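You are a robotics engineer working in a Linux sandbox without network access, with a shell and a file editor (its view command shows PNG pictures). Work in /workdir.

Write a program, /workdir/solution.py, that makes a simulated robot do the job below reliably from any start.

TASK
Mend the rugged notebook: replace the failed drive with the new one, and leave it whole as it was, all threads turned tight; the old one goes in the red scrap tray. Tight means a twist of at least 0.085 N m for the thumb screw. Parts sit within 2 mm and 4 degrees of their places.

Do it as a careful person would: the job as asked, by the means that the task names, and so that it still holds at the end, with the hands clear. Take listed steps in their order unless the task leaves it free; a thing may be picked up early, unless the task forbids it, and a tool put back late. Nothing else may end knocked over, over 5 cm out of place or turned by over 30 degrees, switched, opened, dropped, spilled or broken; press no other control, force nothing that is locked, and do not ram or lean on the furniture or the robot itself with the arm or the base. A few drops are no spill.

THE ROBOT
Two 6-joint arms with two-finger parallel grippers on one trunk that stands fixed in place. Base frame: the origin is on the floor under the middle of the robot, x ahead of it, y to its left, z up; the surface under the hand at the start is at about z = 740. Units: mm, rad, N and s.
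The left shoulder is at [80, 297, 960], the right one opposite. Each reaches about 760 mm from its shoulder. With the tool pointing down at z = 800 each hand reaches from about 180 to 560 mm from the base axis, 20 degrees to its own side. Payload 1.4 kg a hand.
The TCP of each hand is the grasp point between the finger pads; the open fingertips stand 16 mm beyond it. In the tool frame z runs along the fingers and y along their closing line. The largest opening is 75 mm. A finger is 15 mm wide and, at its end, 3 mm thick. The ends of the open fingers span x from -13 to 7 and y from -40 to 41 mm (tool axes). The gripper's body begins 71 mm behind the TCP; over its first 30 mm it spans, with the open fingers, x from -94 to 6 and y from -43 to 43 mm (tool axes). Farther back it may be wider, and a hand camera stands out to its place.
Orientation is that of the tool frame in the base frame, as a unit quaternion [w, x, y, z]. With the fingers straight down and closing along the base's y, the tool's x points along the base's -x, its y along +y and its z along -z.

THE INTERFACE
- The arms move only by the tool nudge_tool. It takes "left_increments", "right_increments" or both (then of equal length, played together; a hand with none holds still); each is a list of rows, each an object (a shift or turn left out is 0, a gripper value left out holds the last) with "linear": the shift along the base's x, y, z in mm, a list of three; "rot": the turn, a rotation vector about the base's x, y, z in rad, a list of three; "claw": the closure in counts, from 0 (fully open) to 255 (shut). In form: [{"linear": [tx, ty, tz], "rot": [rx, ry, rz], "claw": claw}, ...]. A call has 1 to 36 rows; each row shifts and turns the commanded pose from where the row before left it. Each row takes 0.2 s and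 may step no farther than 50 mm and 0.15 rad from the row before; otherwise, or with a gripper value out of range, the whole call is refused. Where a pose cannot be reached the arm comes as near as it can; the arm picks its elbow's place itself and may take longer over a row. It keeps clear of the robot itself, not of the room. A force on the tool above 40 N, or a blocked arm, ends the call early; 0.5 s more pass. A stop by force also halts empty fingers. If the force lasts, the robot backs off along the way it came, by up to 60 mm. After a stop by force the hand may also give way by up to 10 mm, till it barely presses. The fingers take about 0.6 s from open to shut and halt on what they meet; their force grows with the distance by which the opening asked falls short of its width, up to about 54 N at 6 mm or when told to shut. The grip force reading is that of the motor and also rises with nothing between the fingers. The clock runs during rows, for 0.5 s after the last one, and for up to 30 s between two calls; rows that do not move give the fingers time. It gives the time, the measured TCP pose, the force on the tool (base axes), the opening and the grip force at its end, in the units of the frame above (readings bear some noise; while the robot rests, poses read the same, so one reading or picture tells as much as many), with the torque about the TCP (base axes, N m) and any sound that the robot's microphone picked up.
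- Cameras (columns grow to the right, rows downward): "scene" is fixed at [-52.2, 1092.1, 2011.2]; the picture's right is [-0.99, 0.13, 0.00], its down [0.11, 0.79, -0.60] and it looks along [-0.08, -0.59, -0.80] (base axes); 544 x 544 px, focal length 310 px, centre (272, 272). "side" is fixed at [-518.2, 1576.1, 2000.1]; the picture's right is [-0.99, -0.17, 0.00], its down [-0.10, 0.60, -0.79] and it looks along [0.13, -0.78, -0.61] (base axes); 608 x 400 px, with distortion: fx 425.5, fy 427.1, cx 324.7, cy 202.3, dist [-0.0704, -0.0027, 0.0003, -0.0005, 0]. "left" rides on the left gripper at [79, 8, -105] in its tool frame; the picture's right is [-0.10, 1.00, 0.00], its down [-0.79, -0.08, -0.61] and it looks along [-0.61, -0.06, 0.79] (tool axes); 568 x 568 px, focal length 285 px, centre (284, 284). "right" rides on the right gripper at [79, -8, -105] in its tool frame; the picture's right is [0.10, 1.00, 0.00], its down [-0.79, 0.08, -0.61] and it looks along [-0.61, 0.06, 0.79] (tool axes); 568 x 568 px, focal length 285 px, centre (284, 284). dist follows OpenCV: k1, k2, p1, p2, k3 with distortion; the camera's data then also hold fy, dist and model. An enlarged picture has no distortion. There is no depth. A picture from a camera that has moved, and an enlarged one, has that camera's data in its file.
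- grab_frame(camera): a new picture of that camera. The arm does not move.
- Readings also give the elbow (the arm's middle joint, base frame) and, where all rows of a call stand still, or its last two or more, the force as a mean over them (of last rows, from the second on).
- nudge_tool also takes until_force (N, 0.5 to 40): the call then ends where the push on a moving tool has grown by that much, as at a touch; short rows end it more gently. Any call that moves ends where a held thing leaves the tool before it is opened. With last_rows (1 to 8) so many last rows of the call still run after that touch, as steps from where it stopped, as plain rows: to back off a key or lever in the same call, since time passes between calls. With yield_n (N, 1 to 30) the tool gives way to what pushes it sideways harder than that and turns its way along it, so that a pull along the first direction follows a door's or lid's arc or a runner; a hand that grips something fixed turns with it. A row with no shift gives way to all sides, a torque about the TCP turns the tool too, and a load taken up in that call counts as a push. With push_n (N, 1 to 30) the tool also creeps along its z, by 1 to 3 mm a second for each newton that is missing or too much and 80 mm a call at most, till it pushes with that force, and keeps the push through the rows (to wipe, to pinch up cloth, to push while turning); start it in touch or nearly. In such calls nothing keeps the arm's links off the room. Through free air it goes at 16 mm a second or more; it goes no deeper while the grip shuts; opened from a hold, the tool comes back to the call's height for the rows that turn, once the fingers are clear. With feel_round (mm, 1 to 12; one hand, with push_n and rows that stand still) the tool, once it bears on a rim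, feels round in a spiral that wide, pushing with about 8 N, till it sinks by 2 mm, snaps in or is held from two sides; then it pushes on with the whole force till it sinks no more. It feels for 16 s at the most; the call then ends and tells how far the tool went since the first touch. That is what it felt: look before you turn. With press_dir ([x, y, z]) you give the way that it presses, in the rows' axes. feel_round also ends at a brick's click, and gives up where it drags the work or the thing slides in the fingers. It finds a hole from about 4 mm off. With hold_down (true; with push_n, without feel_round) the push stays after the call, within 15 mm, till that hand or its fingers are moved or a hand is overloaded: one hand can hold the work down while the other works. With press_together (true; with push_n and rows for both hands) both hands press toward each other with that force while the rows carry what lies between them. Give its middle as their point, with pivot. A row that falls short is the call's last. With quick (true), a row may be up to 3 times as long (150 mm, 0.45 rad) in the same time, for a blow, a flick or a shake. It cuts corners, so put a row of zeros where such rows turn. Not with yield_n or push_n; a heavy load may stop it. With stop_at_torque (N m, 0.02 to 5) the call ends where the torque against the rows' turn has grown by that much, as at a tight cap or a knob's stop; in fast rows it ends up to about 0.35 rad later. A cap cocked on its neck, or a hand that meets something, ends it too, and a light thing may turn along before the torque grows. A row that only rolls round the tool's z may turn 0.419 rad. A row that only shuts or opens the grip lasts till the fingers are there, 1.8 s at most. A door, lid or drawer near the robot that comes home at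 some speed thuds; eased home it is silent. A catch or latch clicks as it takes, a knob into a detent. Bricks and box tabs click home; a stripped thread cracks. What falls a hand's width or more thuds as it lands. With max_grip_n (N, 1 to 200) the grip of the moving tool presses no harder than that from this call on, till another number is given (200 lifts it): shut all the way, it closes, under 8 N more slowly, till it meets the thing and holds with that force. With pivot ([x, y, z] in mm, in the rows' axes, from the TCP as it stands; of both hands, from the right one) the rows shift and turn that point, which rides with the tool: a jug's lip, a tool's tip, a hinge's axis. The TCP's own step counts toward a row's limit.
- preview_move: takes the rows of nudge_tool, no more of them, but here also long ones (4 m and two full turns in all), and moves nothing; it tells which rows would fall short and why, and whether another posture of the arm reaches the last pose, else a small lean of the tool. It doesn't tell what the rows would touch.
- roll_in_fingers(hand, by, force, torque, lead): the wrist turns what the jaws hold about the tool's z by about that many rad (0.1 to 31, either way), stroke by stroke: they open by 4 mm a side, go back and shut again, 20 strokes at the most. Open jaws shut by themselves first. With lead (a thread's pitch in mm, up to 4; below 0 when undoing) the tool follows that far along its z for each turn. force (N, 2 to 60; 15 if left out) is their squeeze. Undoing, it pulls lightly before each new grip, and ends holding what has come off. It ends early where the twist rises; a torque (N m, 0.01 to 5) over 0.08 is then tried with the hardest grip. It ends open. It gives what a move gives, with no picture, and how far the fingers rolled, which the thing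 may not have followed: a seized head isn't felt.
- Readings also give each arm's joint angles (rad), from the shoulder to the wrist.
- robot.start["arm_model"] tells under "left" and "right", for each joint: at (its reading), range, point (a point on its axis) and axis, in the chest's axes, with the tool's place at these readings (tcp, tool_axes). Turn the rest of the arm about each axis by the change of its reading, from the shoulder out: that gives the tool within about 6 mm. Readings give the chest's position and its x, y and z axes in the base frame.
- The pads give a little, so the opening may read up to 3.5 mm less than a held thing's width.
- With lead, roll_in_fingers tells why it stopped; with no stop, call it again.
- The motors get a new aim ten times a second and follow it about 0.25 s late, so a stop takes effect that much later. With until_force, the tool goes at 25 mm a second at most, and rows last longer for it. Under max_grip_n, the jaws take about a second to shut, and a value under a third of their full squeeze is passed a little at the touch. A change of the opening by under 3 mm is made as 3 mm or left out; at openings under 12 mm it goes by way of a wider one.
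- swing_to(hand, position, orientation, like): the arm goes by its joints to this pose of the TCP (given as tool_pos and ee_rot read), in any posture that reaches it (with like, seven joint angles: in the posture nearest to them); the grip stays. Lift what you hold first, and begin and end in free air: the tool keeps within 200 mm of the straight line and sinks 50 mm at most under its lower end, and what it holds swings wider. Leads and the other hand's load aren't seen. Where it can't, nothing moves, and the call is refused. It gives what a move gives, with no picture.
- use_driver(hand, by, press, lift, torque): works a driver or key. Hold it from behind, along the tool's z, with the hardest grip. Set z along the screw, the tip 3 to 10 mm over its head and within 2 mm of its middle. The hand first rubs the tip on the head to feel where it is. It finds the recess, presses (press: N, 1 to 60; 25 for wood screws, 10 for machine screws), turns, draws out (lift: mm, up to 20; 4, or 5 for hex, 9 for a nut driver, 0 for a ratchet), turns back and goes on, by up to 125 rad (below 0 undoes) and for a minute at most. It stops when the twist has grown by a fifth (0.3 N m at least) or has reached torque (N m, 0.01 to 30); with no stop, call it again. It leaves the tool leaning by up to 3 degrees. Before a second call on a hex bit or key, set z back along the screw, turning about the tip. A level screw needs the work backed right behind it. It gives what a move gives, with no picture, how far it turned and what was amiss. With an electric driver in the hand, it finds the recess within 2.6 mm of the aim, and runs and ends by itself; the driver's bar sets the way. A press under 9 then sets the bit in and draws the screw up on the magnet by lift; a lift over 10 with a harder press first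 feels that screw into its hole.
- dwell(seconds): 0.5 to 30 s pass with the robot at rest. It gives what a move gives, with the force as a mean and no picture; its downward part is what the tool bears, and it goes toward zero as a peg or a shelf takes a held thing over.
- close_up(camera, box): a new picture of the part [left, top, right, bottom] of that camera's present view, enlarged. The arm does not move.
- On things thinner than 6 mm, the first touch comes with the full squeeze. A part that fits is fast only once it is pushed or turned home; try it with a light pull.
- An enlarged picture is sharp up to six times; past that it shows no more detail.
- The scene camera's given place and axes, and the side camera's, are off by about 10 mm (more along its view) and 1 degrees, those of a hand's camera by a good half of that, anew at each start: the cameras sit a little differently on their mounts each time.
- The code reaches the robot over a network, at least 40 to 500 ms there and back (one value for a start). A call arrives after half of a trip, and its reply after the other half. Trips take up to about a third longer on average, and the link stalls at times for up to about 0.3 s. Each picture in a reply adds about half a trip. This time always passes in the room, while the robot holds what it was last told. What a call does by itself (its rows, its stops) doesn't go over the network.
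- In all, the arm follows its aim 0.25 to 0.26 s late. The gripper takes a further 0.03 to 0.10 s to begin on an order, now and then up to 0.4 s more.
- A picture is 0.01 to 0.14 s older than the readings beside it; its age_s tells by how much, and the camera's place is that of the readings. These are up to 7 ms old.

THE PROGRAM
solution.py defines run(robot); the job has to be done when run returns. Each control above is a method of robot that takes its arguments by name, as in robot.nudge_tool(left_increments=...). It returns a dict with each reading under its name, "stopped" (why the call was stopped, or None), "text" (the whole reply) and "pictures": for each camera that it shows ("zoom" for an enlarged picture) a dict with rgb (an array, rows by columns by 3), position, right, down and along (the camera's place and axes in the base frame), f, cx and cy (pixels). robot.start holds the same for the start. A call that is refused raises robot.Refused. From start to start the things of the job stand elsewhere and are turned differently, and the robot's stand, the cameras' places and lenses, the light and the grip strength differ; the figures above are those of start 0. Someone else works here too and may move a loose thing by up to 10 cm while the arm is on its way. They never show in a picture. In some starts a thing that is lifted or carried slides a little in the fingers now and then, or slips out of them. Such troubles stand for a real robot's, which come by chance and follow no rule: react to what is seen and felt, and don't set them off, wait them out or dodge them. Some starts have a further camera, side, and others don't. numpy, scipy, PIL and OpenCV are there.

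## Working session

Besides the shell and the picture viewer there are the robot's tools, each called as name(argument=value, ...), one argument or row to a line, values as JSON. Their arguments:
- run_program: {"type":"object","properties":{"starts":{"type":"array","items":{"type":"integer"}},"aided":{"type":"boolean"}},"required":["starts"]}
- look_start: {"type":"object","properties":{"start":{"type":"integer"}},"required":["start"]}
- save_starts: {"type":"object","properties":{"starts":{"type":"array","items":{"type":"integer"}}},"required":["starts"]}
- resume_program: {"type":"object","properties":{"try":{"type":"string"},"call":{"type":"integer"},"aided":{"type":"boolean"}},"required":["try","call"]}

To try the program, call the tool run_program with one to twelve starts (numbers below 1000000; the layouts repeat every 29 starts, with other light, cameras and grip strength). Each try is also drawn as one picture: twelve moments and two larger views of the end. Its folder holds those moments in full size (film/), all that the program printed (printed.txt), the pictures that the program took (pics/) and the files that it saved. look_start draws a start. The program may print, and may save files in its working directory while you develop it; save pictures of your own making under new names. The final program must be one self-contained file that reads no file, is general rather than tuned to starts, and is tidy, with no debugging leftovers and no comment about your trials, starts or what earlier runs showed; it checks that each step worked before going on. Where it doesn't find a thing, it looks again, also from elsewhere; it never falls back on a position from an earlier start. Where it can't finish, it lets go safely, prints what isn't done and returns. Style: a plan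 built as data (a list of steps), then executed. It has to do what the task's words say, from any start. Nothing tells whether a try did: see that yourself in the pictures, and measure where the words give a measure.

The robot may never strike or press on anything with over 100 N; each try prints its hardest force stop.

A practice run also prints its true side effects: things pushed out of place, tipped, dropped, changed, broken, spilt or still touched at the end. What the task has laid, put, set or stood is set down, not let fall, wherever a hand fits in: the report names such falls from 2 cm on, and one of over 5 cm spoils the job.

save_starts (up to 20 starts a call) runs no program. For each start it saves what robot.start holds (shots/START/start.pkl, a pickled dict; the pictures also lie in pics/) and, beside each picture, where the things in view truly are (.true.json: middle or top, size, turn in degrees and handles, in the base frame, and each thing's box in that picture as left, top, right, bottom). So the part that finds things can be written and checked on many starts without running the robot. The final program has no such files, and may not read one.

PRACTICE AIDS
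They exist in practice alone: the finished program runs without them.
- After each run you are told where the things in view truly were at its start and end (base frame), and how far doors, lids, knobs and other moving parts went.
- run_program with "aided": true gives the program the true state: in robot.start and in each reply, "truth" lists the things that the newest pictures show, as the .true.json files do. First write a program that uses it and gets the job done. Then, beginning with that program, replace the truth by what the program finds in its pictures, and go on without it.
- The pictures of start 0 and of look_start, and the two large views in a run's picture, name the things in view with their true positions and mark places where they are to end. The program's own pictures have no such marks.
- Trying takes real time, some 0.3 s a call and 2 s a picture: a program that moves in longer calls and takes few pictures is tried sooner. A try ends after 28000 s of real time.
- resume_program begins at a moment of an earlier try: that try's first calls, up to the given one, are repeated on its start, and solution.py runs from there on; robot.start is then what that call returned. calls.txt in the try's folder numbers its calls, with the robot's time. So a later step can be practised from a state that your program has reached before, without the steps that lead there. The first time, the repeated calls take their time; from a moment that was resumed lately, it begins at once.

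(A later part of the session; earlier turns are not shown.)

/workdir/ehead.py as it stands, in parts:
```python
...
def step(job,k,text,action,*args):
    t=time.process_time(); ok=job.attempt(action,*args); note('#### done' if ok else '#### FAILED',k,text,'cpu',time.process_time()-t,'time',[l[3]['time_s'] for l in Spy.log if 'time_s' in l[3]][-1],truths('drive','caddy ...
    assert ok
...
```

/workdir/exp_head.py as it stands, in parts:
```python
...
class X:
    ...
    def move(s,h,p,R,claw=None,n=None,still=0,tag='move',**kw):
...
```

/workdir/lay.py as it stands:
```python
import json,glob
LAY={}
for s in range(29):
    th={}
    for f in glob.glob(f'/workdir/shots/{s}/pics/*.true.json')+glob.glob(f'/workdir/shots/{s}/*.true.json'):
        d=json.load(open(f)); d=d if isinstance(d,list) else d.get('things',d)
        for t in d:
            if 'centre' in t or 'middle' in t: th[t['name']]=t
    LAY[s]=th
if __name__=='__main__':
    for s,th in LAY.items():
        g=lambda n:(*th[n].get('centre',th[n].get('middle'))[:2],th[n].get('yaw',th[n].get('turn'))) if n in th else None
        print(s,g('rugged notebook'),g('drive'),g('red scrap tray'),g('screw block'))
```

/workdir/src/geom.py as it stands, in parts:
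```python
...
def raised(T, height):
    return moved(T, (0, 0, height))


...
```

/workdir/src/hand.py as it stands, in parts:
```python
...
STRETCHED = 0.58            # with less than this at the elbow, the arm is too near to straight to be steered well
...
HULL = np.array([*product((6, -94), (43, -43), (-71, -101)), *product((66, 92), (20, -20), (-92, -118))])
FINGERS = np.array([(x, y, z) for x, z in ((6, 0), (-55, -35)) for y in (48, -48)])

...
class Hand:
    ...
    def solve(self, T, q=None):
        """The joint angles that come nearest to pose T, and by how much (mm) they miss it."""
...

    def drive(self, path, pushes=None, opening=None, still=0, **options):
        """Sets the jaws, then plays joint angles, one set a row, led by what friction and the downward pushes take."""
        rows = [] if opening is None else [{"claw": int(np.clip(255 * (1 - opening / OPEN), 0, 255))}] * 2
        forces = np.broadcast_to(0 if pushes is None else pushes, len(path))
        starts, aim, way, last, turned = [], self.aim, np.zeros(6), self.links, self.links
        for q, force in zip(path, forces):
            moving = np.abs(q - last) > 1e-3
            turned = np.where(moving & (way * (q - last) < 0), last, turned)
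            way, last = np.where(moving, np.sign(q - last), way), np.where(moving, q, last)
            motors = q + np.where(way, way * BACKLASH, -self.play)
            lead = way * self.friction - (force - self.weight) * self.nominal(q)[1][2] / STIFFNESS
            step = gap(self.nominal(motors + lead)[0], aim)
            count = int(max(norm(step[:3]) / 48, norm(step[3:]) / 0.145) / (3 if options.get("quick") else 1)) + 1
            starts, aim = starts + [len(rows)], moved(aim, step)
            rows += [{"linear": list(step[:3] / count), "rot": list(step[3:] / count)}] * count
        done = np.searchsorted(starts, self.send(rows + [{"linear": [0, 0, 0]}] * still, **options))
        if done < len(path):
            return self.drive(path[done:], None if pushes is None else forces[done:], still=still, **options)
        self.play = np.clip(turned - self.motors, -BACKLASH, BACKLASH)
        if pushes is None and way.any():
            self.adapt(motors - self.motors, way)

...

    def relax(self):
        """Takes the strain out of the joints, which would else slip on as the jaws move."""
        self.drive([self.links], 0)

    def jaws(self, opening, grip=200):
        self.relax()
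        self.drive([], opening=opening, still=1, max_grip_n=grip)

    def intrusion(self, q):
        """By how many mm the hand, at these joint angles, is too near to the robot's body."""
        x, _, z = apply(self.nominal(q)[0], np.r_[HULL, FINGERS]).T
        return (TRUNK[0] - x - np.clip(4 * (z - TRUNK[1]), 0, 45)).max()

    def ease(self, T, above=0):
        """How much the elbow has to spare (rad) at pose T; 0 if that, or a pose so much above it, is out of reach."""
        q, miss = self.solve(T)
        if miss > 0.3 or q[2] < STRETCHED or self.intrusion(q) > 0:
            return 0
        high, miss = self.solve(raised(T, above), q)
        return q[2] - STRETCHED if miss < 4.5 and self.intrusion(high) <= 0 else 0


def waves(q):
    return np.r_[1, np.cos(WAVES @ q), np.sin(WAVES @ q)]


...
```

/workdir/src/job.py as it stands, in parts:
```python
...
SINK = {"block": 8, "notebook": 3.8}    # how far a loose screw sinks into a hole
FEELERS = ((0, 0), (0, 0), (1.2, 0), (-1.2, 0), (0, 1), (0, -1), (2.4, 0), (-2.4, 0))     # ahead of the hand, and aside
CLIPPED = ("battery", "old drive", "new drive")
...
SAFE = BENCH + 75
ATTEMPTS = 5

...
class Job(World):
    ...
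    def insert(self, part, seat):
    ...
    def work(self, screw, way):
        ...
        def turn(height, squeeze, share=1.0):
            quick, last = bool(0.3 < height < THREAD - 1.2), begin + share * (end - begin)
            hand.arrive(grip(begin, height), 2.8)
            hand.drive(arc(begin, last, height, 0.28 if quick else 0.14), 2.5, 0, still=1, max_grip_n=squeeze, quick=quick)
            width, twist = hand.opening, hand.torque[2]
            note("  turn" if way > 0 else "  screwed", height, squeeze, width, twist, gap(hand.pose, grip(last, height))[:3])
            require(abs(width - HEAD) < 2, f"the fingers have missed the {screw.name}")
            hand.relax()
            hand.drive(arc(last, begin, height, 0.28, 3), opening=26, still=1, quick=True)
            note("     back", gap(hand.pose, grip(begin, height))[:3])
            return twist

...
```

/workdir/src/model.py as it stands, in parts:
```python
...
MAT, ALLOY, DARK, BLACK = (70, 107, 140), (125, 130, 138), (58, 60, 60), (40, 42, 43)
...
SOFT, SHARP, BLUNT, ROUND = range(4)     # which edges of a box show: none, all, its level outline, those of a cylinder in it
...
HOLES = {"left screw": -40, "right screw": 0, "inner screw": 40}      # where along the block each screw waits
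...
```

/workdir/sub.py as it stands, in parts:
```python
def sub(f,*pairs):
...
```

```bash
cd /workdir && cat src/vision.py && cat model.tpl 2>/dev/null || cat src/model.tpl; cat build.py e.py ehead.py devhead.py
```

```text
# ---------------------------------------------------------------- seeing: models of boxes fitted to a picture's edges

SIDE_SHADE = 0.6    # how light a side is beside a top
EDGE_RISE = 0.09    # the least relative rise that counts as an edge
PIXEL_DOUBT = 2.0


class View:
    """A picture of a hand camera: its lens, its pixels, and what the gripper hides."""

    def __init__(self, picture):
        self.f, self.centre = picture["f"], np.array([picture["cx"], picture["cy"]]) - 0.5
        self.rgb = cv2.GaussianBlur(np.asarray(picture["rgb"], np.float32), (0, 0), 0.7)
        self.size = np.array(self.rgb.shape[1::-1])
        self.hidden = np.zeros(self.rgb.shape[:2], np.uint8)

    def pixels(self, points):
        return points[..., :2] / np.maximum(points[..., 2:], 1) * self.f + self.centre

    def rays(self, pixels):
        return np.concatenate([(pixels - self.centre) / self.f, np.ones_like(pixels[..., :1])], -1)

    @cached_property
    def slope(self):
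        """Which way each colour rises at each pixel; about as long at faint edges as at strong ones."""
        smooth = np.log(cv2.GaussianBlur(self.rgb, (0, 0), 1.3) + 12)
        slope = np.stack([cv2.Sobel(smooth, cv2.CV_32F, 1, 0), cv2.Sobel(smooth, cv2.CV_32F, 0, 1)], -1) / 8
        slope[self.hidden > 0], slope[[0, -1]], slope[:, [0, -1]] = 0, 0, 0
        return slope / (np.sqrt((slope ** 2).sum((2, 3), keepdims=True)) + 0.045)

    def hide(self, points, margin=4):
        hull = cv2.convexHull(np.clip(self.pixels(points), -5000, 5000).astype(np.int32))
        cv2.fillConvexPoly(self.hidden, hull, 1)
        cv2.polylines(self.hidden, [hull], True, 1, 2 * margin)

    def shows(self, pixels, margin=4):
        inside = ((pixels > margin) & (pixels < self.size - 1 - margin)).all(-1)
        at = np.clip(pixels, 0, self.size - 1).astype(int)
        return inside & (self.hidden[at[..., 1], at[..., 0]] == 0)

    def colours(self, pixels):
        at = [pixels[..., 1], pixels[..., 0]]
        return np.stack([map_coordinates(self.rgb[..., k], at, order=1, mode="nearest") for k in range(3)], -1)


def cast(rays, scene):
    """Depth and colour of what each ray from the camera meets first. scene: pairs of solids and their pose."""
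    depth, colour = np.full(len(rays), 1e5), np.full((len(rays), 3), np.nan)
    for solids, T in scene:
        origin, ways = -T[:3, 3] @ T[:3, :3], T[:3, :3].T @ rays.T + 1e-9
        for solid in solids:
            a, b = (solid[0:6:2] - origin)[:, None] / ways, (solid[1:6:2] - origin)[:, None] / ways
            enter, leave = np.minimum(a, b), np.maximum(a, b)
            if solid[9] == ROUND:
                off, square = origin[:2] - (solid[0:4:2] + solid[1:4:2]) / 2, (ways[:2] ** 2).sum(0)
                nearest = -off @ ways[:2] / square
                half = np.sqrt(np.maximum(nearest ** 2 - (off @ off - (solid[1] - solid[0]) ** 2 / 4) / square, 0))
                enter[:2], leave[:2] = nearest - half, nearest + half
            near = enter.max(0)
            hit = np.flatnonzero((near < leave.min(0)) & (near > 0) & (near < depth))
            depth[hit] = near[hit]
            colour[hit] = solid[6:9] * np.where((enter[2, hit] == near[hit]) | (solid[9] == BLUNT), 1, SIDE_SHADE)[:, None]
    return depth, colour


def edge_points(solids, spacing=3.0):
    """Rows of points along the solids' sharp edges: the place, the edge's direction and the solid's number."""
    rows = []
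    for number, solid in enumerate(solids):
        span, lines = solid[:6].reshape(3, 2), []
        if solid[9] == ROUND:
            radius = (solid[1] - solid[0]) / 2
            angles = np.linspace(0, 2 * np.pi, int(12 * radius / spacing), endpoint=False)
            out = np.c_[np.cos(angles), np.sin(angles), 0 * angles]
            lines = [np.c_[[*span[:2].mean(1), z] + radius * out, np.cross((0, 0, 1), out)] for z in span[2]]
        for axis in range({SHARP: 3, BLUNT: 2}.get(solid[9], 0)):
            (low, high), one, two = span[axis], (axis + 1) % 3, (axis + 2) % 3
            count = max(int((high - low) / spacing), 2)
            for u, v in product(span[one], span[two]) if high - low >= 3 else ():
                lines.append(np.zeros((count, 6)))
                lines[-1][:, [one, two, 3 + axis]] = u, v, 1
                lines[-1][:, axis] = np.linspace(low, high, 2 * count + 1)[1::2]
        rows += [np.c_[line, np.full(len(line), number)] for line in lines if np.ptp(span[2]) > 0.6 or line[0, 2] == span[2, 1]]
    return np.concatenate(rows + [np.empty((0, 7))])


def flanks(solids, T):
    """Rows like those of edge_points, along the outlines that round solids at pose T show to the camera."""
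    rows = [np.empty((0, 7))]
    for number in np.flatnonzero((solids[:, 9] == ROUND) & (solids[:, 5] - solids[:, 4] > 3)):
        span = solids[number, :6].reshape(3, 2)
        middle, radius = span[:2].mean(1), np.ptp(span[0]) / 2
        x, y = inv(T)[:2, 3] - middle
        for angle in np.arctan2(y, x) + np.multiply(SIDES, np.arccos(min(radius / np.hypot(x, y), 1))):
            place = middle + radius * np.array([np.cos(angle), np.sin(angle)])
            rows.append([(*place, z, 0, 0, 1, number) for z in np.linspace(*span[2], 13)[1::2]])
    return np.concatenate(rows)


class Edges:
    """The edge points of a thing that a picture should show, with the change of colour across each."""

    def __init__(self, view, rows, T, scene):
        self.view, self.points, self.ways, self.owners = view, rows[:, :3], rows[:, 3:6], rows[:, 6]
        at = apply(T, self.points)
        self.keep((at[:, 2] > 20) & view.shows(view.pixels(at)))
        at, pixels, across = self.project(T)
        offsets = np.array([-2.0, -0.1, 0.1, 2.0])[:, None, None]
        depth, colour = cast(view.rays(pixels + offsets * across).reshape(-1, 3), scene)
        depth, colour = depth.reshape(4, -1), np.log(colour.reshape(4, -1, 3))
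        near, far = colour[2] - colour[1], colour[3] - colour[0]
        contrast = norm(near, axis=1)
        keep = (np.abs(depth[1:3].min(0) - at[:, 2]) < 1.2) & (contrast > 0.4) & (norm(far - near, axis=1) < 0.42 * contrast)
        self.change, self.weights = near[keep] / contrast[keep, None], np.minimum(contrast[keep] / 1.4, 1)
        self.keep(keep)

    def keep(self, which):
        self.points, self.ways, self.owners = self.points[which], self.ways[which], self.owners[which]

    def project(self, T):
        """The points in the camera's frame, their pixels, and the directions across their edges."""
        at = apply(T, self.points)
        pixels = self.view.pixels(at)
        along = self.view.pixels(at + self.ways @ T[:3, :3].T * 0.1) - pixels
        return at, pixels, along[:, ::-1] * [1, -1] / (norm(along, axis=1, keepdims=True) + 1e-9)

    def misses(self, T, reach):
        """How many pixels each point lies off the picture's edge (nan: none), and how a step of T would change that."""
        at, pixels, across = self.project(T)
        steps = np.arange(-reach - 1.5, reach + 1.51, 0.5)
        spots, along = pixels[:, None] + steps[:, None] * across[:, None], across[:, None, ::-1] * [1, -1]
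        profile = sum(self.view.colours(spots + k * along) for k in (-1.5, 0, 1.5)) / 3
        rise = ((profile[:, 3:] - profile[:, :-3]) / (profile.mean(1, keepdims=True) + 12) * self.change[:, None]).sum(2)
        steps = (steps[3:] - 0.75)[1:-1]
        before, peak, after = rise[:, :-2], rise[:, 1:-1], rise[:, 2:]
        merit = np.where((peak >= before) & (peak > after) & (peak > EDGE_RISE),
                         np.minimum(peak, 0.5) * np.exp(-0.5 * (steps / reach) ** 2), 0)
        best = np.arange(len(pixels)), merit.argmax(1)
        fraction = 0.25 * (before[best] - after[best]) / np.minimum(before[best] + after[best] - 2 * peak[best], -1e-9)
        miss = np.where((merit[best] > 0) & self.view.shows(pixels, 2), steps[best[1]] + fraction, np.nan)
        return miss, self.slopes(T)

    def slopes(self, T):
        at, _, across = self.project(T)
        pull = np.c_[across, -(across * at[:, :2]).sum(1) / at[:, 2]] * self.view.f / at[:, 2:] @ T[:3, :3]
        return np.hstack([pull, np.cross(self.points, pull)])


def search(view, group, T, doubt):
    """The step of pose T, within its doubt, at which the picture best meets the edges of things that ride on T."""
    points = np.concatenate([apply(on, edges.points) for edges, on in group])
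    wanted = np.concatenate([edges.change[:, :, None] * edges.project(T @ on)[2][:, None, :] for edges, on in group])
    points, wanted = (rows[::max(len(rows) // 200, 1)] for rows in (points, wanted))
    chance, root = np.random.default_rng(0), np.linalg.cholesky(doubt + 1e-10 * np.eye(6))
    best = np.zeros((1, 6))
    for width, count, kept in ((1.2, 2000, 40), (0.5, 2000, 20), (0.3, 1200, 10), (0.15, 800, 4), (0.07, 400, 1)):
        tried = np.r_[best, best[chance.integers(len(best), size=count)] + width * chance.normal(size=(count, 6))]
        steps = tried @ root.T
        at = points @ Rotation.from_rotvec(steps[:, 3:]).as_matrix().transpose(0, 2, 1) + steps[:, None, :3]
        at = np.clip(np.round(view.pixels(apply(T, at))), 0, view.size - 1).astype(int)
        score = (np.maximum((view.slope[at[..., 1], at[..., 0]] * wanted).sum((2, 3)), 0) ** 2).mean(1)
        best = tried[np.argsort(0.001 * (tried ** 2).sum(1) - score)[:kept]]
    return root @ best[0]


def hues(rgb):
    """Colours on a scale of ratios, on which their hue counts for more than their brightness."""
    logs = np.log(rgb + 20)
    return 3 * logs - 2 * logs.mean(-1, keepdims=True)


def match(view, camera, boxes, plane, within):
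    """Likely poses (score, pose) of a thing that stands on a plane, near its origin, in a picture from this camera pose."""
    cell = np.clip(np.ptp(boxes[:, :4]) / 45, 0.7, 5)
    radius = int(np.abs(boxes[:, :4]).max() * 1.3 / cell) + 3
    span = 2 * int(within / cell) + 1
    cells = cell * (np.arange(span + 2 * radius) - span // 2 - radius)
    points = apply(inv(camera) @ plane, np.dstack([*np.meshgrid(cells, cells), np.full((len(cells),) * 2, np.median(boxes[:, 5]))]))
    pixels = view.pixels(points)
    seen = view.shows(pixels, 1) & (points[..., 2] > 20)
    picture = hues(cv2.remap(view.rgb, pixels.astype(np.float32), None, cv2.INTER_LINEAR))
    sketch, inside = np.full((2 * radius + 1, 2 * radius + 1, 3), MAT, np.float32), np.zeros((2 * radius + 1,) * 2, np.float32)
    for box in boxes[np.argsort(boxes[:, 5], kind="stable")]:
        x0, x1, y0, y1 = np.round(box[:4] / cell + radius + 0.5).astype(int)
        sketch[y0:y1, x0:x1], inside[y0:y1, x0:x1] = box[6:9], 1
    sketch, inside = hues(cv2.GaussianBlur(sketch, (0, 0), 0.8)), cv2.dilate(inside, np.ones((5, 5)))
    layers = [seen.astype(np.float32), *(picture[..., k] * seen for k in range(3)), (picture ** 2).sum(2) * seen]
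    size = (fft.next_fast_len(len(cells)),) * 2
    spectra, found = [fft.rfft2(layer, size) for layer in layers], []
    for yaw in np.radians(np.arange(-180, 180, 6)):
        turn = cv2.getRotationMatrix2D((radius, radius), -np.degrees(yaw), 1)
        mask, shape = (cv2.warpAffine(image, turn, inside.shape, borderMode=cv2.BORDER_REPLICATE) for image in (inside, sketch))
        kernels = [np.conj(fft.rfft2(kernel, size)) for kernel in
                   (mask, *(shape[..., k] * mask for k in range(3)), (shape ** 2).sum(2) * mask)]

        def total(*pairs):
            return fft.irfft2(sum(spectra[a] * kernels[b] for a, b in pairs), size)[:span, :span]

        count = np.maximum(total((0, 0)), 1)
        ours, theirs = (np.array([total(pair[::way]) for pair in ((1, 0), (2, 0), (3, 0))]) for way in (1, -1))
        shared = total((1, 1), (2, 2), (3, 3)) - (ours * theirs).sum(0) / count
        spreads = (total((4, 0)) - (ours ** 2).sum(0) / count) + (total((0, 4)) - (theirs ** 2).sum(0) / count)
        score = 2 * shared / (spreads + 0.02 * mask.sum()) * np.minimum(count / mask.sum() / 0.7, 1)
        row, column = np.unravel_index(score.argmax(), score.shape)
        found.append((score.max(), plane @ placed(cells[column + radius], cells[row + radius], 0, yaw)))
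    distinct = []
    for score, guess in sorted(found, key=lambda pair: -pair[0]):
        if all(norm(gap(guess, other) * [1, 1, 1, 1, 1, 60]) > 25 for _, other in distinct):
            distinct.append((score, guess))
    return distinct[:4]


def fingertips(view):
    """The pixels of the two fingertips, which stand dark before a light ground; none if they don't."""
    grey = cv2.GaussianBlur(view.rgb.mean(2), (0, 0), 1.0)
    dark, light = np.percentile(grey[int(0.6 * len(grey)):], 15), np.percentile(grey[len(grey) // 3:len(grey) // 2], 70)
    count, labels, stats, _ = cv2.connectedComponentsWithStats((grey < (dark + light) / 2).astype(np.uint8))
    rooted = [k for k in range(1, count) if stats[k, 1] + stats[k, 3] == len(grey) and stats[k, 4] > 2000]
    fingers = np.isin(labels, rooted)
    tops = np.where(fingers.any(0), fingers.argmax(0), len(grey))
    tips = []
    for _ in range(2):
        column = tops.argmin()
        row, reach = tops[column], int(view.f / 16)
        if not 8 < row < 0.7 * len(grey):
            return []
        left = max(column - reach // 3, 0)
        patch = grey[row - 4:row + 5, left:column + reach // 3]
        cover = np.clip((np.median(patch[0]) - patch) / (np.median(patch[0]) - patch.min()), 0, 1)
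        cover[cover < 0.15] = 0
        tips.append([left + cover.sum(0) @ np.arange(cover.shape[1]) / cover.sum(), row + 4.5 - np.sort(cover.sum(0))[-3:].mean()])
        tops[max(column - 2 * reach, 0):column + 2 * reach] = len(grey)
    return np.array(sorted(tips))
# ---------------------------------------------------------------- the things, as boxes

BENCH = 740.0
MAT, ALLOY, DARK, BLACK = (70, 107, 140), (125, 130, 138), (58, 60, 60), (40, 42, 43)
WHITE, CREAM, YELLOW, WOOD, RED = (200, 200, 198), (212, 202, 158), (215, 185, 45), (150, 120, 88), (165, 45, 42)
STEEL, BEIGE, BRASS, COPPER = (200, 190, 172), (150, 138, 125), (180, 145, 75), (185, 105, 62)
BOARD, GREEN, BLUE = (56, 78, 105), (52, 108, 64), (58, 108, 180)
SOFT, SHARP, BLUNT, ROUND = range(4)     # which edges of a box show: none, all, its level outline, those of a cylinder in it
SIDES = (1, -1)
HOLES = {"left screw": -40, "right screw": 0, "inner screw": 40}      # where along the block each screw waits


def box(x, y, z, colour, edges=SHARP):
    """A number for x or y stands for plus and minus it; one for z for a flat label."""
    x, y = (span if np.ndim(span) else (-span, span) for span in (x, y))
    return [*sorted(x), *sorted(y), *(z if np.ndim(z) else (z, z + 0.002)), *colour, edges]


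def disc(x, y, radius, z, colour):
    return box((x - radius, x + radius), (y - radius, y + radius), z, colour, ROUND)


def frame(inner, outer, *rest):
    """Four walls between two rectangles, each given by its half sides."""
    return [wall for s in SIDES for wall in (box(outer[0], (s * inner[1], s * outer[1]), *rest),
                                             box((s * inner[0], s * outer[0]), inner[1], *rest))]


def corners(inner, outer, begin, z, colour):
    """Four angles between two rectangles."""
    return [wall for a, b in product(SIDES, SIDES) for wall in (
        box((a * begin[0], a * outer[0]), (b * inner[1], b * outer[1]), z, colour),
        box((a * inner[0], a * outer[0]), (b * begin[1], b * inner[1]), z, colour))]


def shifted(boxes, offset):
    return np.array(boxes, float) + np.r_[np.repeat(offset, 2), np.zeros(4)]


def drive(lid, label):
    return [box($dw=34.6, ($dy0=-49.9, $dys=46), (0, $dhl=7.4), DARK, SOFT), box($dw, ($dy0, $dys), ($dhl, $dh=9.4), lid, BLUNT),
            box($dw, ($dys, $dy1=50), (0, $dh), YELLOW, BLUNT), box($dtw=2.5, $dtl=11, ($dh, $dth=20.5), BLUE),
            box(($dlx0=8, $dlx1=26.2), ($dly0=-37, $dly1=32.9), $dhp=9.6, label), box(($dwx0=-28.5, $dwx1=-5.3), ($dly0, $dly1), $dhp, WHITE)]


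SHAPES = {name: np.array(boxes, float) for name, boxes in {
    "bench": [box(2000, 2000, (-20, -1.5), MAT, SOFT)],
    "notebook": [
        *shifted(frame(($rx=62.5, $ry=119.5), (66, 130), ($lz=44.3, $rim=46), ALLOY, BLUNT), ($cx=26, 0, 0)),
        *(box($nx=107, (s * 130, s * $ny=145), ($nz=7.5, $rim), ALLOY) for s in SIDES),
        *(box(x, 130, ($nz, $rim), ALLOY, BLUNT) for x in ((92, $nx), ($bx1=-45.1, -39.7), (-$nx, $bx0=-100))),
        *(box(($bx0, $bx1), (s * $by=106.7, s * 130), (6, $rim), ALLOY, BLUNT) for s in SIDES),
        box(($bx0, $bx1), $by, (6, $bz=27.3), DARK, SOFT), box(($jx0=90.7, $jx1=103.8), ($jy0=37, $jy1=83.5), $rim, CREAM),
        *(box((a * 90.5, a * 109.5), (b * 128.5, b * 147.5), (6, 56), BLACK, SOFT) for a, b in product(SIDES, SIDES)),
        *(box((x - 8, x + 8), (s * 145, s * 145.3), (26.2, 34), BLACK) for x in (-40, -10, 25, 55) for s in SIDES),
        box((107, 330), (-170, 250), (0, 7), ALLOY, SOFT), box(121, 159, (0, 6), BLACK, SOFT),
        *(box((a * 80, a * 121), (b * 118, b * 160), (6, 14), WOOD, SOFT) for a, b in product(SIDES, SIDES)),
        *shifted(frame(($lx=57.5, $ly=114.1), (66, 130), (6, $lz), BLACK, SOFT), ($cx, 0, 0)),
        box((-32, 84), ($py=-4.5, 115), (6, $pz=21), BOARD, SOFT), box((-32, 84), (-115, $py), (6, $pz), ALLOY, SOFT),
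        box(($gx0=47.3, $gx1=79.6), ($gy0=7.2, $gy1=76), (24, $gz=25.8), GREEN, SOFT), box(($hx0=57.7, $hx1=68.8), ($hy0=16.3, $hy1=69.9), $gz, WHITE),
        box(($kx0=14.3, $kx1=36.1), ($ky0=35.9, $ky1=62), ($pz, $kh=25.6), COPPER), box((23, 31), (38, 110), (24, 28), COPPER, SOFT),
        box(($fx0=-28.1, $fx1=18.2), ($fy0=64.8, $fy1=111), ($pz, $fz=31.3), ALLOY), disc($fx=-5, $fy=87.9, $fr=20.8, $fz, DARK),
        *(disc($sx=76, s * $sy=88, $pr=5.9, (6, 43), BRASS) for s in SIDES), disc($cx, $iy=8, $pr, (6, $iz=31), BRASS),
        *shifted([*corners(($qx0=36.6, $qy0=50.9), ($qx1=38.4, $qy1=53.6), ($qx2=21, $qy2=37.5), (6, $qz=27.3), BLACK),
                  box($qx2, ($qy0, $qy1), (6, $qzy=26.1), YELLOW)], ($cx, $dy=-60, 0))],
    "cover": [
        box($cw=61.2, $cl=118, (0, $ch=3.6), DARK), box(($clx0=-37.4, $clx1=-15.1), ($cly0=-99.8, $cly1=-43.8), $ch, WHITE),
        box($hw=5.8, $hl=31.6, ($ch, $hh=12.1), BLACK),
        *(box((-49.5, -13.5), (y, y + 2), $ch, (32, 33, 34)) for y in np.arange(62, 94, 4.5)),
        *(disc(50, s * $sy, radius, z, colour) for s in SIDES for radius, z, colour in (($wr=9, $ch, BEIGE), (3.2, $ch + 0.01, BLACK)))],
    "battery": [
        box($bw=26, $bl=104.8, (1, $bhs=26.2), DARK, BLUNT), box($bwt=23.9, $blt=102.6, ($bhs, $bh=28.4), DARK, BLUNT),
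        box($blw=7.1, $bll=60, $bh, YELLOW),
        *(box(($bw, $btx=46), (s * $bty0=36.1, s * $bty1=53.9), ($btz0=18.3, $btz1=22), DARK) for s in SIDES)],
    "caddy": [
        *(box((s * $aw0=26.8, s * $aw=38.5), ($ay0=-49.1, $ay1=49.1), (11, $ah=12.2), ALLOY) for s in SIDES),
        *(box($aw0, y, (11, $ah), ALLOY) for y in (($ay0, $awy0=-29.8), ($awy1=37.9, $ay1))),
        *(box((s * 36.5, s * $aw), $ask=37.5, (0, 11), ALLOY, SOFT) for s in SIDES),
        *(box((s * $as0=29, s * $as1=36.9), $asl=45.9, $ah, DARK) for s in SIDES),
        box($atw=8.1, ($ay1, $aty=77), (11, $ah), ALLOY), box($abw=10.9, ($aby0=-41.9, $aby1=-36.9), ($ah, $abh=20.6), BLUE)],
    "old drive": drive(DARK, RED),
    "new drive": drive((160, 165, 172), GREEN),
    "tray": [*frame(($tx0=52.7, $ty0=72.3), ($tx1=54.8, $ty1=74.3), (1.4, $tz=23.4), RED, BLUNT), box(52, 72, (0, 4), RED, SOFT)],
    "block": [box($kx=20, $ky=60, (0, $kz=16), WOOD), *(box(2.5, (y - 2.5, y + 2.5), $kz, DARK) for y in HOLES.values())],
    **{name: [disc(0, 0, $sr=6.9, (0, $sh=8.1), STEEL), disc(0, 0, $sq=2, (-$sl=8, 0), STEEL)] for name in HOLES},
}.items()}
SEATS = {"cover": placed($cx, 0, 43), "battery": placed($bx=-72.1, 0, 28), "caddy": placed($cx, $dy, 21),
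         "old drive": placed($cx, $dy, 21), "new drive": placed($cx, $dy, 21), "inner screw": placed($cx, $iy, 21 + $ah),
         "left screw": placed($sx, $sy, 43 + $ch), "right screw": placed($sx, -$sy, 43 + $ch)}


def gripper(opening):
    """The corners of the convex pieces of the gripper, in the tool's frame."""
    tip = [(x, y, z) for x, wide, z in ((7, 3.5, 17), (-7, 3.5, 17), (7, 8, -15), (-34, 8, -15)) for y in (0, wide)]
    root = tip[4:] + [(7, 0, -70), (-80, 0, -70), (7, 38, -66), (7, 38, -72)]
    fingers = [(np.array(piece) + [0, opening / 2, 0]) * [1, side, 1] for piece in (tip, root) for side in SIDES]
    return fingers + [np.array(list(product((7, -94), (55, -55), (-65, -130))), float)]
# build.py [try mark] : src + devhead + e.py -> solution.py (dev); e.py defines main(job)
import sys,pickle,base64,zlib,os
SRC=['head','model0','geom','model','hand','vision','world','job']
def source(): return '\n\n'.join(open(f'/workdir/src/{f}.py').read() for f in SRC if os.path.exists(f'/workdir/src/{f}.py'))
if __name__=='__main__':
    s=source()+'\n\n'+open('/workdir/devhead.py').read()+open('/workdir/ehead.py').read()+open('/workdir/e.py').read(); state='None'
    if len(sys.argv)>2:
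        d=pickle.load(open(f'/workdir/runs/{sys.argv[1]}/log.pkl','rb'))['marks'][sys.argv[2]]; print('resume at call',d['n'])
        state=repr(base64.b64encode(zlib.compress(pickle.dumps(d))))
    s+=f'''
STATE={state}
def run(robot):
    robot=Spy(robot)
    job=load(robot,pickle.loads(zlib.decompress(base64.b64decode(STATE)))) if STATE else Job(robot)
    try: main(job)
    except Exception:
        import traceback; print(traceback.format_exc())
    mark(job,'end'); flush()
'''
    compile(s,'solution.py','exec'); open('/workdir/solution.py','w').write(s)
def main(job):
    steps(job,0); step(job,'fin','finish',Job.finish)
DEG=np.array([1,1,1,57.3,57.3,57.3])
def last(): return Spy.log[-1][3]
def truths(*names):
    for l in Spy.log[::-1]:
        if l[1]=='grab_frame':
            return [(t['name'],t['centre'],t['yaw'],t['tilt']) for t in l[3].get('truth',[]) if 'centre' in t and any(n in t['name'] for n in names or ('screw',)) and 'block' not in t['name'] and 'driver' not in t['name']]
def step(job,k,text,action,*args):
    t=time.process_time(); ok=job.attempt(action,*args); note('#### done' if ok else '#### FAILED',k,text,'cpu',time.process_time()-t,'time',[l[3]['time_s'] for l in Spy.log if 'time_s' in l[3]][-1],truths('drive','caddy','cover','battery','thumb screw')); mark(job,str(k))
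    assert ok
def steps(job,first,stop=99):
    for k,(text,action,*args) in list(enumerate(PLAN))[first:stop]: step(job,k,text,action,*args)
import pickle, base64, zlib, time
np.set_printoptions(precision=2, suppress=True, linewidth=220)
def _f(a):
    if isinstance(a, dict): return ' '.join(f'{getattr(k,"name",k)}:{_f(v)}' for k, v in a.items())
    if isinstance(a, (float, np.floating)): return f'{a:.2f}'
    return str(a)
class Spy:
    n = 0
    log = []
    def __init__(s, robot): s._r = robot; s.start = robot.start; s.Refused = robot.Refused
    def __getattr__(s, k):
        def call(**kw):
            r = getattr(s._r, k)(**kw); Spy.n += 1
            Spy.log.append((Spy.n, k, kw, {a: b for a, b in r.items() if a != 'pictures'}))
            if r.get('stopped'): note('STOP', r['stopped'][:150])
            extra = [a for a in r if 'sound' in a or 'out of reach' in a or 'heard' in a]
            if extra: note('EXTRA', {a: r[a] for a in extra})
            return r
        return call
import builtins
NOTES = []
def note(*a): NOTES.append(' '.join([f'[{Spy.n}]', *map(_f, a)]))
def print(*a, **k): NOTES.append(' '.join(map(str, a))); builtins.print(*[str(x)[-120:] for x in a], **k)
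def dump(job, small=False):
    job.age(); doubt=job.doubt; k=len(ERROR_SPREAD)
    if small:
        M=block_diag(job.left.sway(), job.right.sway(), np.eye(job.size-2*k)); doubt=M@doubt@M.T
    hs = [{k: v for k, v in h.__dict__.items() if k not in ('robot', 'other')} for h in job.hands]
    ps = {n: {**{k: v for k, v in p.__dict__.items() if k not in ('boxes', 'rows', 'hand', 'slot', 'base', 'body', 'corners', 'origin', 'goal')}, 'sites': [x and (x.base.name, x.at) for x in (p.origin, p.goal)], 'base': p.base and p.base.name, 'hand': p.hand and p.hand.name, 'slot': p.slot} for n, p in job.parts.items()}
    return pickle.loads(pickle.dumps(dict(n=Spy.n, hands=hs, parts=ps, doubt=doubt, small=small, memo=getattr(job, 'memo', None))))
def load(robot, d, cls=None):
    job = object.__new__(cls or Job); job.robot = robot; job.hands = []; k=len(ERROR_SPREAD); old=len(d['hands'][0]['error'])==15
    for h in d['hands']:
        H = object.__new__(Hand); H.__dict__.update(pickle.loads(pickle.dumps(h))); H.robot = robot; job.hands.append(H)
    job.slots = {hand: slice(k * i, k * i + k) for i, hand in enumerate(job.hands)}
    job.parts = {name: Part(name, boxes, slice(2*k + 6 * i, 2*k + 6 + 6 * i)) for i, (name, boxes) in enumerate(SHAPES.items())}
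    job.size = 2*k + 6 * len(SHAPES); E=np.eye(k,6,-6) if d.get('small') else np.eye(k)[:,[12,13,14,*range(12)]] if old else np.eye(k)
    M = block_diag(E,E,np.eye(job.size-2*k)); job.doubt = M @ d['doubt'] @ M.T
    if old:
        for H in job.hands: H.error=E@H.error; H.wander=E@H.wander+np.r_[np.zeros(15),ERROR_SPREAD[15:]**2]
    for n, p in d['parts'].items():
        P = job.parts[n]
        P.__dict__.update({k: v for k, v in p.items() if k not in ('hand', 'slot', 'base', 'sites')}); P.origin, P.goal = [x and Site(job.parts[x[0]], x[1]) for x in p.get('sites', [None, None])]; P.base = job.parts.get(p.get('base')); P.hand = {None: None, 'left': job.hands[0], 'right': job.hands[1]}[p['hand']]
    job.left, job.right = job.hands; job.left.other, job.right.other = job.right, job.left; job.bench, job.notebook = job.parts['bench'], job.parts['notebook']
    job.memo = d.get('memo'); Spy.n = d['n']
    return job
MARKS = {}
SHORT = []
VIEWS = {}
def mark(job, name): MARKS[name] = d = dump(job); d['doubt'] = d['doubt'] if name.isdigit() or 'trouble' in name else None; note('== mark', name)
_view = World.view
def _spied_view(self, hand):
    v = _view(self, hand); VIEWS[Spy.n] = (hand.name, dump(self, True)); return v
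World.view = _spied_view
def flush(): open('notes.txt','w').write('\n'.join(NOTES)+'\n'); pickle.dump(dict(log=Spy.log, marks=MARKS, views=VIEWS, short=SHORT), open('log.pkl', 'wb'))
```

```bash
cd /workdir && cp -r src old/src8 && ls; ls src; cat sub.py; cat tpl.py | head -30; grep -n '"block"' model.tpl src/model.tpl 2>/dev/null; cat plantest.py
```

```text
an.py
an2.py
ba.py
blk.py
blk2.py
build.py
c38.py
crop.py
d42.py
dev.py
devhead.py
dips.py
e.py
ehead.py
erep.py
es.sh
estat.py
ev.sh
exp_head.py
fp.py
fr.py
free.py
jq.py
jump.py
jump2.py
jump3.py
jump4.py
kfit.py
kfit2.py
kfit3.py
kin.py
kseq.py
lagrep.py
lagview.py
lay.py
low.py
m1.py
meas
meas.py
model.tpl
mont.py
offl.py
old
orth.py
pics
plantest.py
plants.py
plot.py
rep.sh
rl.py
rl2.py
runs
scr.py
setrep.py
setrep2.py
sh2.py
shares.py
shortrep.py
shots
show.py
solution.py
src
srows.py
start0
sub.py
summ.py
tl.py
tpl.py
zoom.py
geom.py
hand.py
head.py
job.py
model.py
vision.py
world.py
def sub(f,*pairs):
    f='/workdir/'+f; s=open(f).read()
    for p in pairs:
        if len(p)==3:
            a,z,b=p; assert s.count(a)==1,(f,a,s.count(a)); i=s.index(a); j=s.index(z,i+1) if z else len(s); s=s[:i]+b+s[j:]
        else:
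            a,b=p; assert s.count(a)==1,(f,a,s.count(a)); s=s.replace(a,b)
    open(f,'w').write(s)
import re
RX=re.compile(r'\$([a-z][a-z0-9]*)(=(-?[\d.]*\d))?')
def read():
    t=open('/workdir/model.tpl').read(); return t,{m[1]:float(m[3]) for m in RX.finditer(t) if m[3]}
def fill(t,P,nd=None): return RX.sub(lambda m: (f'{round(P[m[1]],nd):g}' if nd else f'({P[m[1]]!r})'),t)
def write(P=None):
    t,P0=read(); P=P or P0
    open('/workdir/model.tpl','w').write(RX.sub(lambda m: f'${m[1]}={round(P[m[1]],1):g}' if m[3] else m[0],t))
    open('/workdir/src/model.py','w').write(fill(t,P,1))
if __name__=='__main__': write()
model.tpl:84:    "block": [box($kx=20, $ky=60, (0, $kz=16), WOOD), *(box(2.5, (y - 2.5, y + 2.5), $kz, DARK) for y in HOLES.values())],
exec(open('/workdir/dev.py').read())
from lay import LAY
import time
EXTRA={4:(732,-58,-87),17:(668,-93,-88),20:(624,-175,-76),21:(575,-196,-107)}
class Rob:
    Refused=KeyError
    def __init__(s,n): s.start=pickle.load(open(f'/workdir/shots/{n}/start.pkl','rb'))
    def preview_move(s,**k): return {'text':'every row is in reach'}
class Fake(Job):
    def hover(s,*a,**k): pass
    def view(s,h): return None
    def bare(s,hand,view):
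        cells=np.arange(-600.0,600.0,CELL); X,Y=np.meshgrid(cells,cells)
        points=apply(s.notebook.at,np.dstack([X,Y,0*X]))
        b=(X>-226)&(Y>-426)&(Y<430)&((X<146)|(Y<-175)&(X<260))&~((abs(X)<125)&(abs(Y)<164))
        for p in s.parts.values():
            if p.base is not None: b&=~p.covers(points,1)
        return points,b.astype(np.uint8)
    def grasp(s,part,hand,grip,width): s.log.append(f'{part.name[:3]}:{hand.name[0]}{width:.0f}/{np.arccos(-grip[2,2]):.2f}({hand.solve(part.at@grip)[0][2]:.1f},{hand.solve(part.goal.pose@grip)[0][2]:.1f})>{part.goal.base.name[:2]}'.replace('0.','.')+(str((inv(s.notebook.at)@part.goal.base.at@part.goal.at)[:2,3].round().astype(int)).replace(' ',',').replace(',,',',') if part.goal.base is s.bench and 'dri' in part.name else ''))
    def pull(s,p): pass
    def lift(s,p): pass
    def put(s,part,site): part.at,part.base=site.base.at@site.at,site.base
    insert=put
    def work(s,screw,way):
        t,a,b=s.stroke(s.left,s.notebook.at@SEATS[screw.name]); s.strokes.append((round(b-a,1),t))
        screw.at=s.notebook.at@s.sockets(s.notebook,raised(SEATS[screw.name],LOOSE if way>0 else 0))[0].at
def make(n,seed):
    job=Fake(Rob(n)); job.log=[]; job.strokes=[]; rng=np.random.default_rng(seed*100+n); th=LAY[n]
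    for h in job.hands: h.error=ERROR_SPREAD*rng.normal(size=len(ERROR_SPREAD))*(0.7 if seed else 0)
    def g(name): t=th[name]; return (*t.get('centre',t.get('top'))[:2],t['yaw'])
    bx,by,_=g('screw block'); job.notebook.at=placed(bx+25,by+265,BENCH); job.notebook.base=job.bench
    for name in SEATS.keys()-{'new drive'}: p=job.parts[name]; p.at,p.base=job.notebook.at@SEATS[name],job.notebook
    for name,(x,y,yaw) in (('block',g('screw block')),('new drive',g('drive')),('tray',EXTRA.get(n) or g('red scrap tray'))):
        p=job.parts[name]; p.at,p.base=placed(x,y,BENCH,np.radians(yaw+90)),job.bench
    return job
if __name__=='__main__':
    seeds=[int(a) for a in sys.argv[1].split(',')]; ns=[int(a) for a in sys.argv[2:]] or range(29)
    for n in ns:
        for seed in seeds:
            job=make(n,seed); t=time.process_time(); bad=''
            for text,action,*args in PLAN:
                if action in (Job.survey,Job.seek): continue
                try: action(job,*args)
                except Trouble as e: bad+=f' !!FAIL {text}: {e}'; break
            print(n,seed,f'{time.process_time()-t:.0f}s','%.1f/%.2f'%min(job.strokes),' '.join(l for l in job.log if l[:3] in os.environ.get('W','old new').split()),bad,flush=True)
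```

```bash
cd /workdir && cat rl2.py; cat rl.py; ls runs | tail -30; python rl2.py 046 2>&1 | tail -50
```

```text
exec(open("/workdir/dev.py").read())
np.set_printoptions(precision=1)
D=[]
for d in sorted(sum((glob.glob(f'/workdir/runs/{a}_*') for a in sys.argv[1:]),[])):
    L=runlog(os.path.basename(d)); log=[l for l in L['log'] if l[1]=='nudge_tool']
    for p,c,nx in zip(log,log[1:],log[2:]):
        h='left' if 'left_increments' in c[2] else 'right'; rows=c[2][h+'_increments']; nr=nx[2].get(h+'_increments',[{}])
        if len(rows)<=int(os.environ.get('N',1)) and 'rot' in rows[-1] and 'claw' in nr[0]:
            kind=0 if nx[2].get('quick') else 1 if nr[0]['claw']==255 else 2
            D.append((kind,sum(r['linear'][2] for r in rows),c[3][h+'_joint angles'][3],*(np.array(c[3][h+'_tool_pos'])-p[3][h+'_tool_pos']),*(np.array(nx[3][h+'_tool_pos'])-c[3][h+'_tool_pos']),p[3][h+'_opening']))
D=np.array(D)
for kind,name in enumerate(('stroke','close','open')):
    for lo,hi in ((-99,4),(4,8),(8,12),(12,16),(16,22),(22,99)):
        s=D[(D[:,0]==kind)&(D[:,1]>=lo)&(D[:,1]<hi)]
        if len(s): print(name,lo,hi,len(s),'dz pct',np.percentile(s[:,5],[5,50,75,90,100]),'xy',np.percentile(norm(s[:,3:5],axis=1),[50,90,100]),'| jaws dz',np.percentile(s[:,8],[0,50,100]) if kind else '')
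print('kind step j3 d(3) jaws d(3) opening'); np.set_printoptions(precision=2)
print(D[(D[:,5]>2.4)|(abs(D[:,8])>2.4)].round(1))
print(np.histogram(D[:,2],[0,.7,.85,1.1,1.4,3])[0])
exec(open("/workdir/dev.py").read())
np.set_printoptions(precision=1)
L=runlog(sys.argv[1]); a,b=map(int,sys.argv[2:4])
n0=max(n for n in L['views'] if n<=a); job=load(None,L['views'][n0][1]); h=job.left; aim=h.aim; print('friction',h.friction*1e3)
sh={s[0]:s for s in L['short']}
for n,k,kw,r in L['log']:
    if n0<n<=b and k=='nudge_tool' and 'left_increments' in kw:
        rows=kw['left_increments']
        for row in rows: aim=moved(aim,np.r_[row.get('linear',[0,0,0]),row.get('rot',[0,0,0])])
        if n<a: continue
        q=np.array(r['left_joint angles'])[JOINTS]; w,x,y,z=r['left_ee_rot']; T=pose(r['left_tool_pos'],Rotation.from_quat([x,y,z,w]).as_rotvec())
        qa=q.copy()
        for _ in range(20):
            N,J=h.nominal(qa); qa=qa+0.7*np.linalg.solve(J,gap(aim,N))
        print(n,len(rows),(q*1e3).astype(int),T[:3,3],'fk',gap(T,h.nominal(q)[0])[:3],'lag',gap(aim,T)[:3],'qlag',((qa-q)*1e3).astype(int),np.array(r['left_contact_force']))
040_start13
040_start20
040_start4
041_start0
041_start13
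041_start20
041_start4
042_start13
042_start20
043_start0
043_start20
043_start4
043_start8
044_start30
044_start32
044_start36
044_start38
044_start40
044_start42
044_start46
044_start50
045_start42
046_start41
046_start48
046_start55
046_start61
046_start67
046_start69
046_start71
046_start75
stroke -99 4 4 dz pct [-0.3 -0.2 -0.2 -0.1 -0.1] xy [1.  1.5 1.6] | jaws dz 
stroke 4 8 54 dz pct [0.3 0.5 0.8 1.  2.4] xy [0.6 1.2 1.6] | jaws dz 
stroke 8 12 178 dz pct [0.2 0.7 0.9 1.2 5.4] xy [0.6 1.3 2.3] | jaws dz 
stroke 12 16 283 dz pct [0.3 0.8 1.1 1.4 5.4] xy [0.7 1.4 3.7] | jaws dz 
stroke 16 22 150 dz pct [0.4 1.  1.3 1.5 9.5] xy [0.7 1.5 4.4] | jaws dz 
stroke 22 99 2 dz pct [0.8 0.9 1.  1.  1. ] xy [1.3 1.5 1.5] | jaws dz 
close -99 4 17 dz pct [-0.4  0.   0.1  0.2  0.4] xy [0.3 0.8 1.4] | jaws dz [-0.1  0.   0.4]
close 4 8 18 dz pct [-0.   0.4  0.5  0.6  0.8] xy [0.4 1.1 1.3] | jaws dz [-0.1  0.1  0.5]
close 8 12 44 dz pct [-0.1  0.5  0.5  0.8  1.4] xy [0.5 1.1 1.5] | jaws dz [-0.3  0.   0.7]
close 12 16 14 dz pct [-0.4  0.6  0.7  0.9  4.4] xy [0.5 1.  1.1] | jaws dz [-0.9  0.1  0.4]
open -99 4 6 dz pct [0.  0.  0.  0.1 0.2] xy [0.  0.1 0.3] | jaws dz [-1.4 -0.1  0.1]
open 4 8 13 dz pct [0.1 0.4 0.5 0.6 0.8] xy [0.5 0.9 0.9] | jaws dz [-0.4  0.   0.9]
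open 8 12 27 dz pct [0.3 0.6 0.9 1.  1.7] xy [0.5 0.9 1.3] | jaws dz [-0.2 -0.1  1.1]
open 12 16 13 dz pct [0.4 1.  1.1 1.5 4. ] xy [0.5 1.3 1.9] | jaws dz [-0.7  0.   1.3]
open 16 22 15 dz pct [0.6 1.1 1.4 1.5 2.7] xy [0.9 1.6 1.8] | jaws dz [-0.3  0.1  1.3]
open 22 99 16 dz pct [0.8 1.1 1.6 2.  2.4] xy [0.9 1.5 2.3] | jaws dz [-1.8  0.3  1.4]
kind step j3 d(3) jaws d(3) opening
[[  0.   11.2   0.8 ...   7.4   2.6  12.8]
 [  0.   10.5   0.8 ...   6.4   2.8  12.6]
 [  0.    9.6   0.8 ...   6.7   3.8  12.6]
 ...
 [  0.   18.3   0.8 ...  19.   -5.   12.8]
 [  0.   19.4   0.9 ...  15.3 -13.5  12.7]
 [  0.   15.2   0.8 ...  16.1 -11.6  12.8]]
[ 19 251 179 145 260]
```

```bash
cd /workdir && cat > /tmp/p.py <<'EOF'
import sys; sys.path.insert(0,'/workdir')
from sub import sub
sub('src/job.py',("            hand.relax()\n",""),
 ("FEELERS = ((0, 0), (0, 0), (1.2, 0), (-1.2, 0), (0, 1), (0, -1), (2.4, 0), (-2.4, 0))","FEELERS = ((0, 0), (-1.2, 0), (0, 0), (1.2, 0), (0, 1), (0, -1), (-2.4, 0), (2.4, 0))"),
 ("ATTEMPTS = 5","ATTEMPTS = 8"))
sub('src/hand.py',("for x, z in ((6, 0), (-55, -35))","for x, z in ((6, 0), (-55, -35), (-68, -47), (-81, -59))"),
 ('''        """How much the elbow has to spare (rad) at pose T; 0 if that, or a pose so much above it, is out of reach."""
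''','''\n\ndef waves''','''        """What the arm has to spare at pose T and so much above it: rad of the elbow, or as much room from the body."""
        q, miss = self.solve(T)
        if miss > 0.3 or q[2] < STRETCHED:
            return 0
        high, miss = self.solve(raised(T, above), q)
        return max(min(q[2] - STRETCHED, -self.intrusion(q) / 40, -self.intrusion(high) / 40), 0) * (miss < 4.5)
'''),
 ("def drive(self, path, pushes=None, opening=None, still=0, **options):","def drive(self, path, pushes=None, opening=None, still=0, stride=48, **options):"),
 ('count = int(max(norm(step[:3]) / 48, norm(step[3:]) / 0.145) / (3 if options.get("quick") else 1)) + 1','count = int(max(norm(step[:3]), 331 * norm(step[3:])) / stride / (3 if options.get("quick") else 1)) + 1'),
 ('''    def relax(self):
''','''    def intrusion''','''    def jaws(self, opening, grip=200):
        """Sets the jaws, after easing the strain out of the joints, which would else slip on as the jaws move."""
        self.drive([self.links], 0, stride=4)
        self.drive([], opening=opening, still=1, max_grip_n=grip)

'''))
sub('model.tpl',("$kz, DARK) for y in HOLES.values())","$kz, DARK, SOFT) for y in HOLES.values())"))
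EOF
python /tmp/p.py && python tpl.py && grep -n relax src/*.py; grep -n '"block"' src/model.py; cat d42.py; export OMP_NUM_THREADS=1; (timeout 550 python plantest.py 1 0 1 2 3 4 5 6 7 8 9 10 11 12 13 > /tmp/p1.txt &  timeout 550 python plantest.py 1 14 15 16 17 18 19 20 21 22 23 24 25 26 27 28 > /tmp/p2.txt; wait); cat /tmp/p1.txt /tmp/p2.txt
```

```text
84:    "block": [box(20, 60, (0, 16), WOOD), *(box(2.5, (y - 2.5, y + 2.5), 16, DARK, SOFT) for y in HOLES.values())],
exec(open("/workdir/dev.py").read())
for run in ('044_start42','044_start38'):
    L=runlog(run)
    job=load(None,L['marks']['13']); part=job.parts['new drive']
    for g in job.grips(part,part.site): print(g.hand.name,g.width,np.arccos(-g.at[2,2]).round(2),round(g.ease,2),round(g.cost,2))
    r=job.route(part,[Site(job.notebook,SEATS['new drive'])]); print('direct',r and (r[1].width,np.arccos(-r[1].at[2,2]),r[1].ease))
0 1 38s 1.9/0.65 old:l5/.45(1.0,2.0)>be[-176,-180] old:r22/.65(1.9,1.1)>tr new:l5/.45(1.4,1.0)>no 
1 1 33s 2.8/0.35 old:l5/.45(1.5,.9)>tr new:l5/.25(1.1,1.4)>no 
2 1 44s 2.0/0.65 old:l5/.35(1.2,1.9)>be[-176,-152] old:r5/.35(2.1,1.0)>tr new:l5/.35(1.1,1.2)>no 
3 1 48s 2.3/0.65 old:l5/.25(1.1,2.0)>be[-176,-124] old:r22/.25(1.5,.9)>tr new:l5/.25(1.3,1.1)>no 
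4 1 74s 2.0/0.65 old:l5/.45(1.0,2.1)>be[-172,-136] old:r22/.55(1.4,.8)>tr new:l5/.00(1.1,.9)>no 
5 1 41s 2.8/0.25 old:l5/.45(1.6,.8)>tr new:l5/.25(1.2,1.2)>no 
6 1 40s 3.0/0.25 old:l5/.45(1.5,1.0)>tr new:l5/.00(1.1,1.2)>no 
7 1 40s 3.0/0.25 old:l5/.45(1.6,1.0)>tr new:l5/.25(1.1,1.5)>no 
8 1 38s 2.7/0.25 old:l5/.45(1.6,1.0)>tr new:l5/.25(1.2,1.5)>no 
9 1 36s 2.1/0.65 old:l5/.45(1.2,.6)>tr new:l5/.25(.9,1.0)>no 
10 1 70s 3.0/0.25 old:l5/.45(1.5,1.0)>tr new:r5/.00(2.2,2.1)>be[-152,-224] new:l5/.25(1.7,1.4)>no 
14 1 35s 3.0/0.25 old:l5/.45(1.5,.9)>tr new:l22/.25(1.1,1.5)>no 
15 1 35s 2.2/0.45 old:l5/.45(1.2,.7)>tr new:l5/.25(1.3,1.1)>no 
16 1 39s 2.1/0.65 old:l5/.35(1.1,2.0)>be[-176,-116] old:r5/.25(1.9,1.2)>tr new:l5/.45(1.1,1.2)>no 
17 1 42s 2.0/0.72 old:l5/.45(.9,1.8)>be[-136,-220] old:r22/.72(2.1,1.0)>tr new:l5/.45(1.2,.9)>no 
18 1 39s 3.0/0.25 old:l5/.45(1.6,1.0)>tr new:l5/.25(.8,1.3)>no 
19 1 83s 2.1/0.72 old:l5/.45(1.0,1.2)>be[-148,-220] old:r5/.35(2.3,.9)>tr new:r5/.00(2.2,1.9)>be[-136,-224] new:l5/.45(1.5,1.0)>no 
20 1 86s 2.2/0.72 old:l5/.35(1.1,1.3)>be[-128,-208] old:r22/.55(2.2,1.1)>tr new:r5/.25(2.1,2.2)>be[-148,-232] new:l5/.35(1.2,1.1)>no 
21 1 86s 1.8/0.72 old:l5/.45(.9,1.9)>be[-176,-116] old:r5/.35(1.9,1.1)>tr new:r5/.25(2.2,2.0)>be[-136,-224] new:l5/.45(1.4,.9)>no 
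22 1 42s 3.0/0.25 old:l5/.45(1.6,1.0)>tr new:l5/.00(1.1,1.3)>no 
23 1 36s 3.0/0.25 old:l5/.45(1.7,.8)>tr new:l5/.00(1.2,1.6)>no 
```

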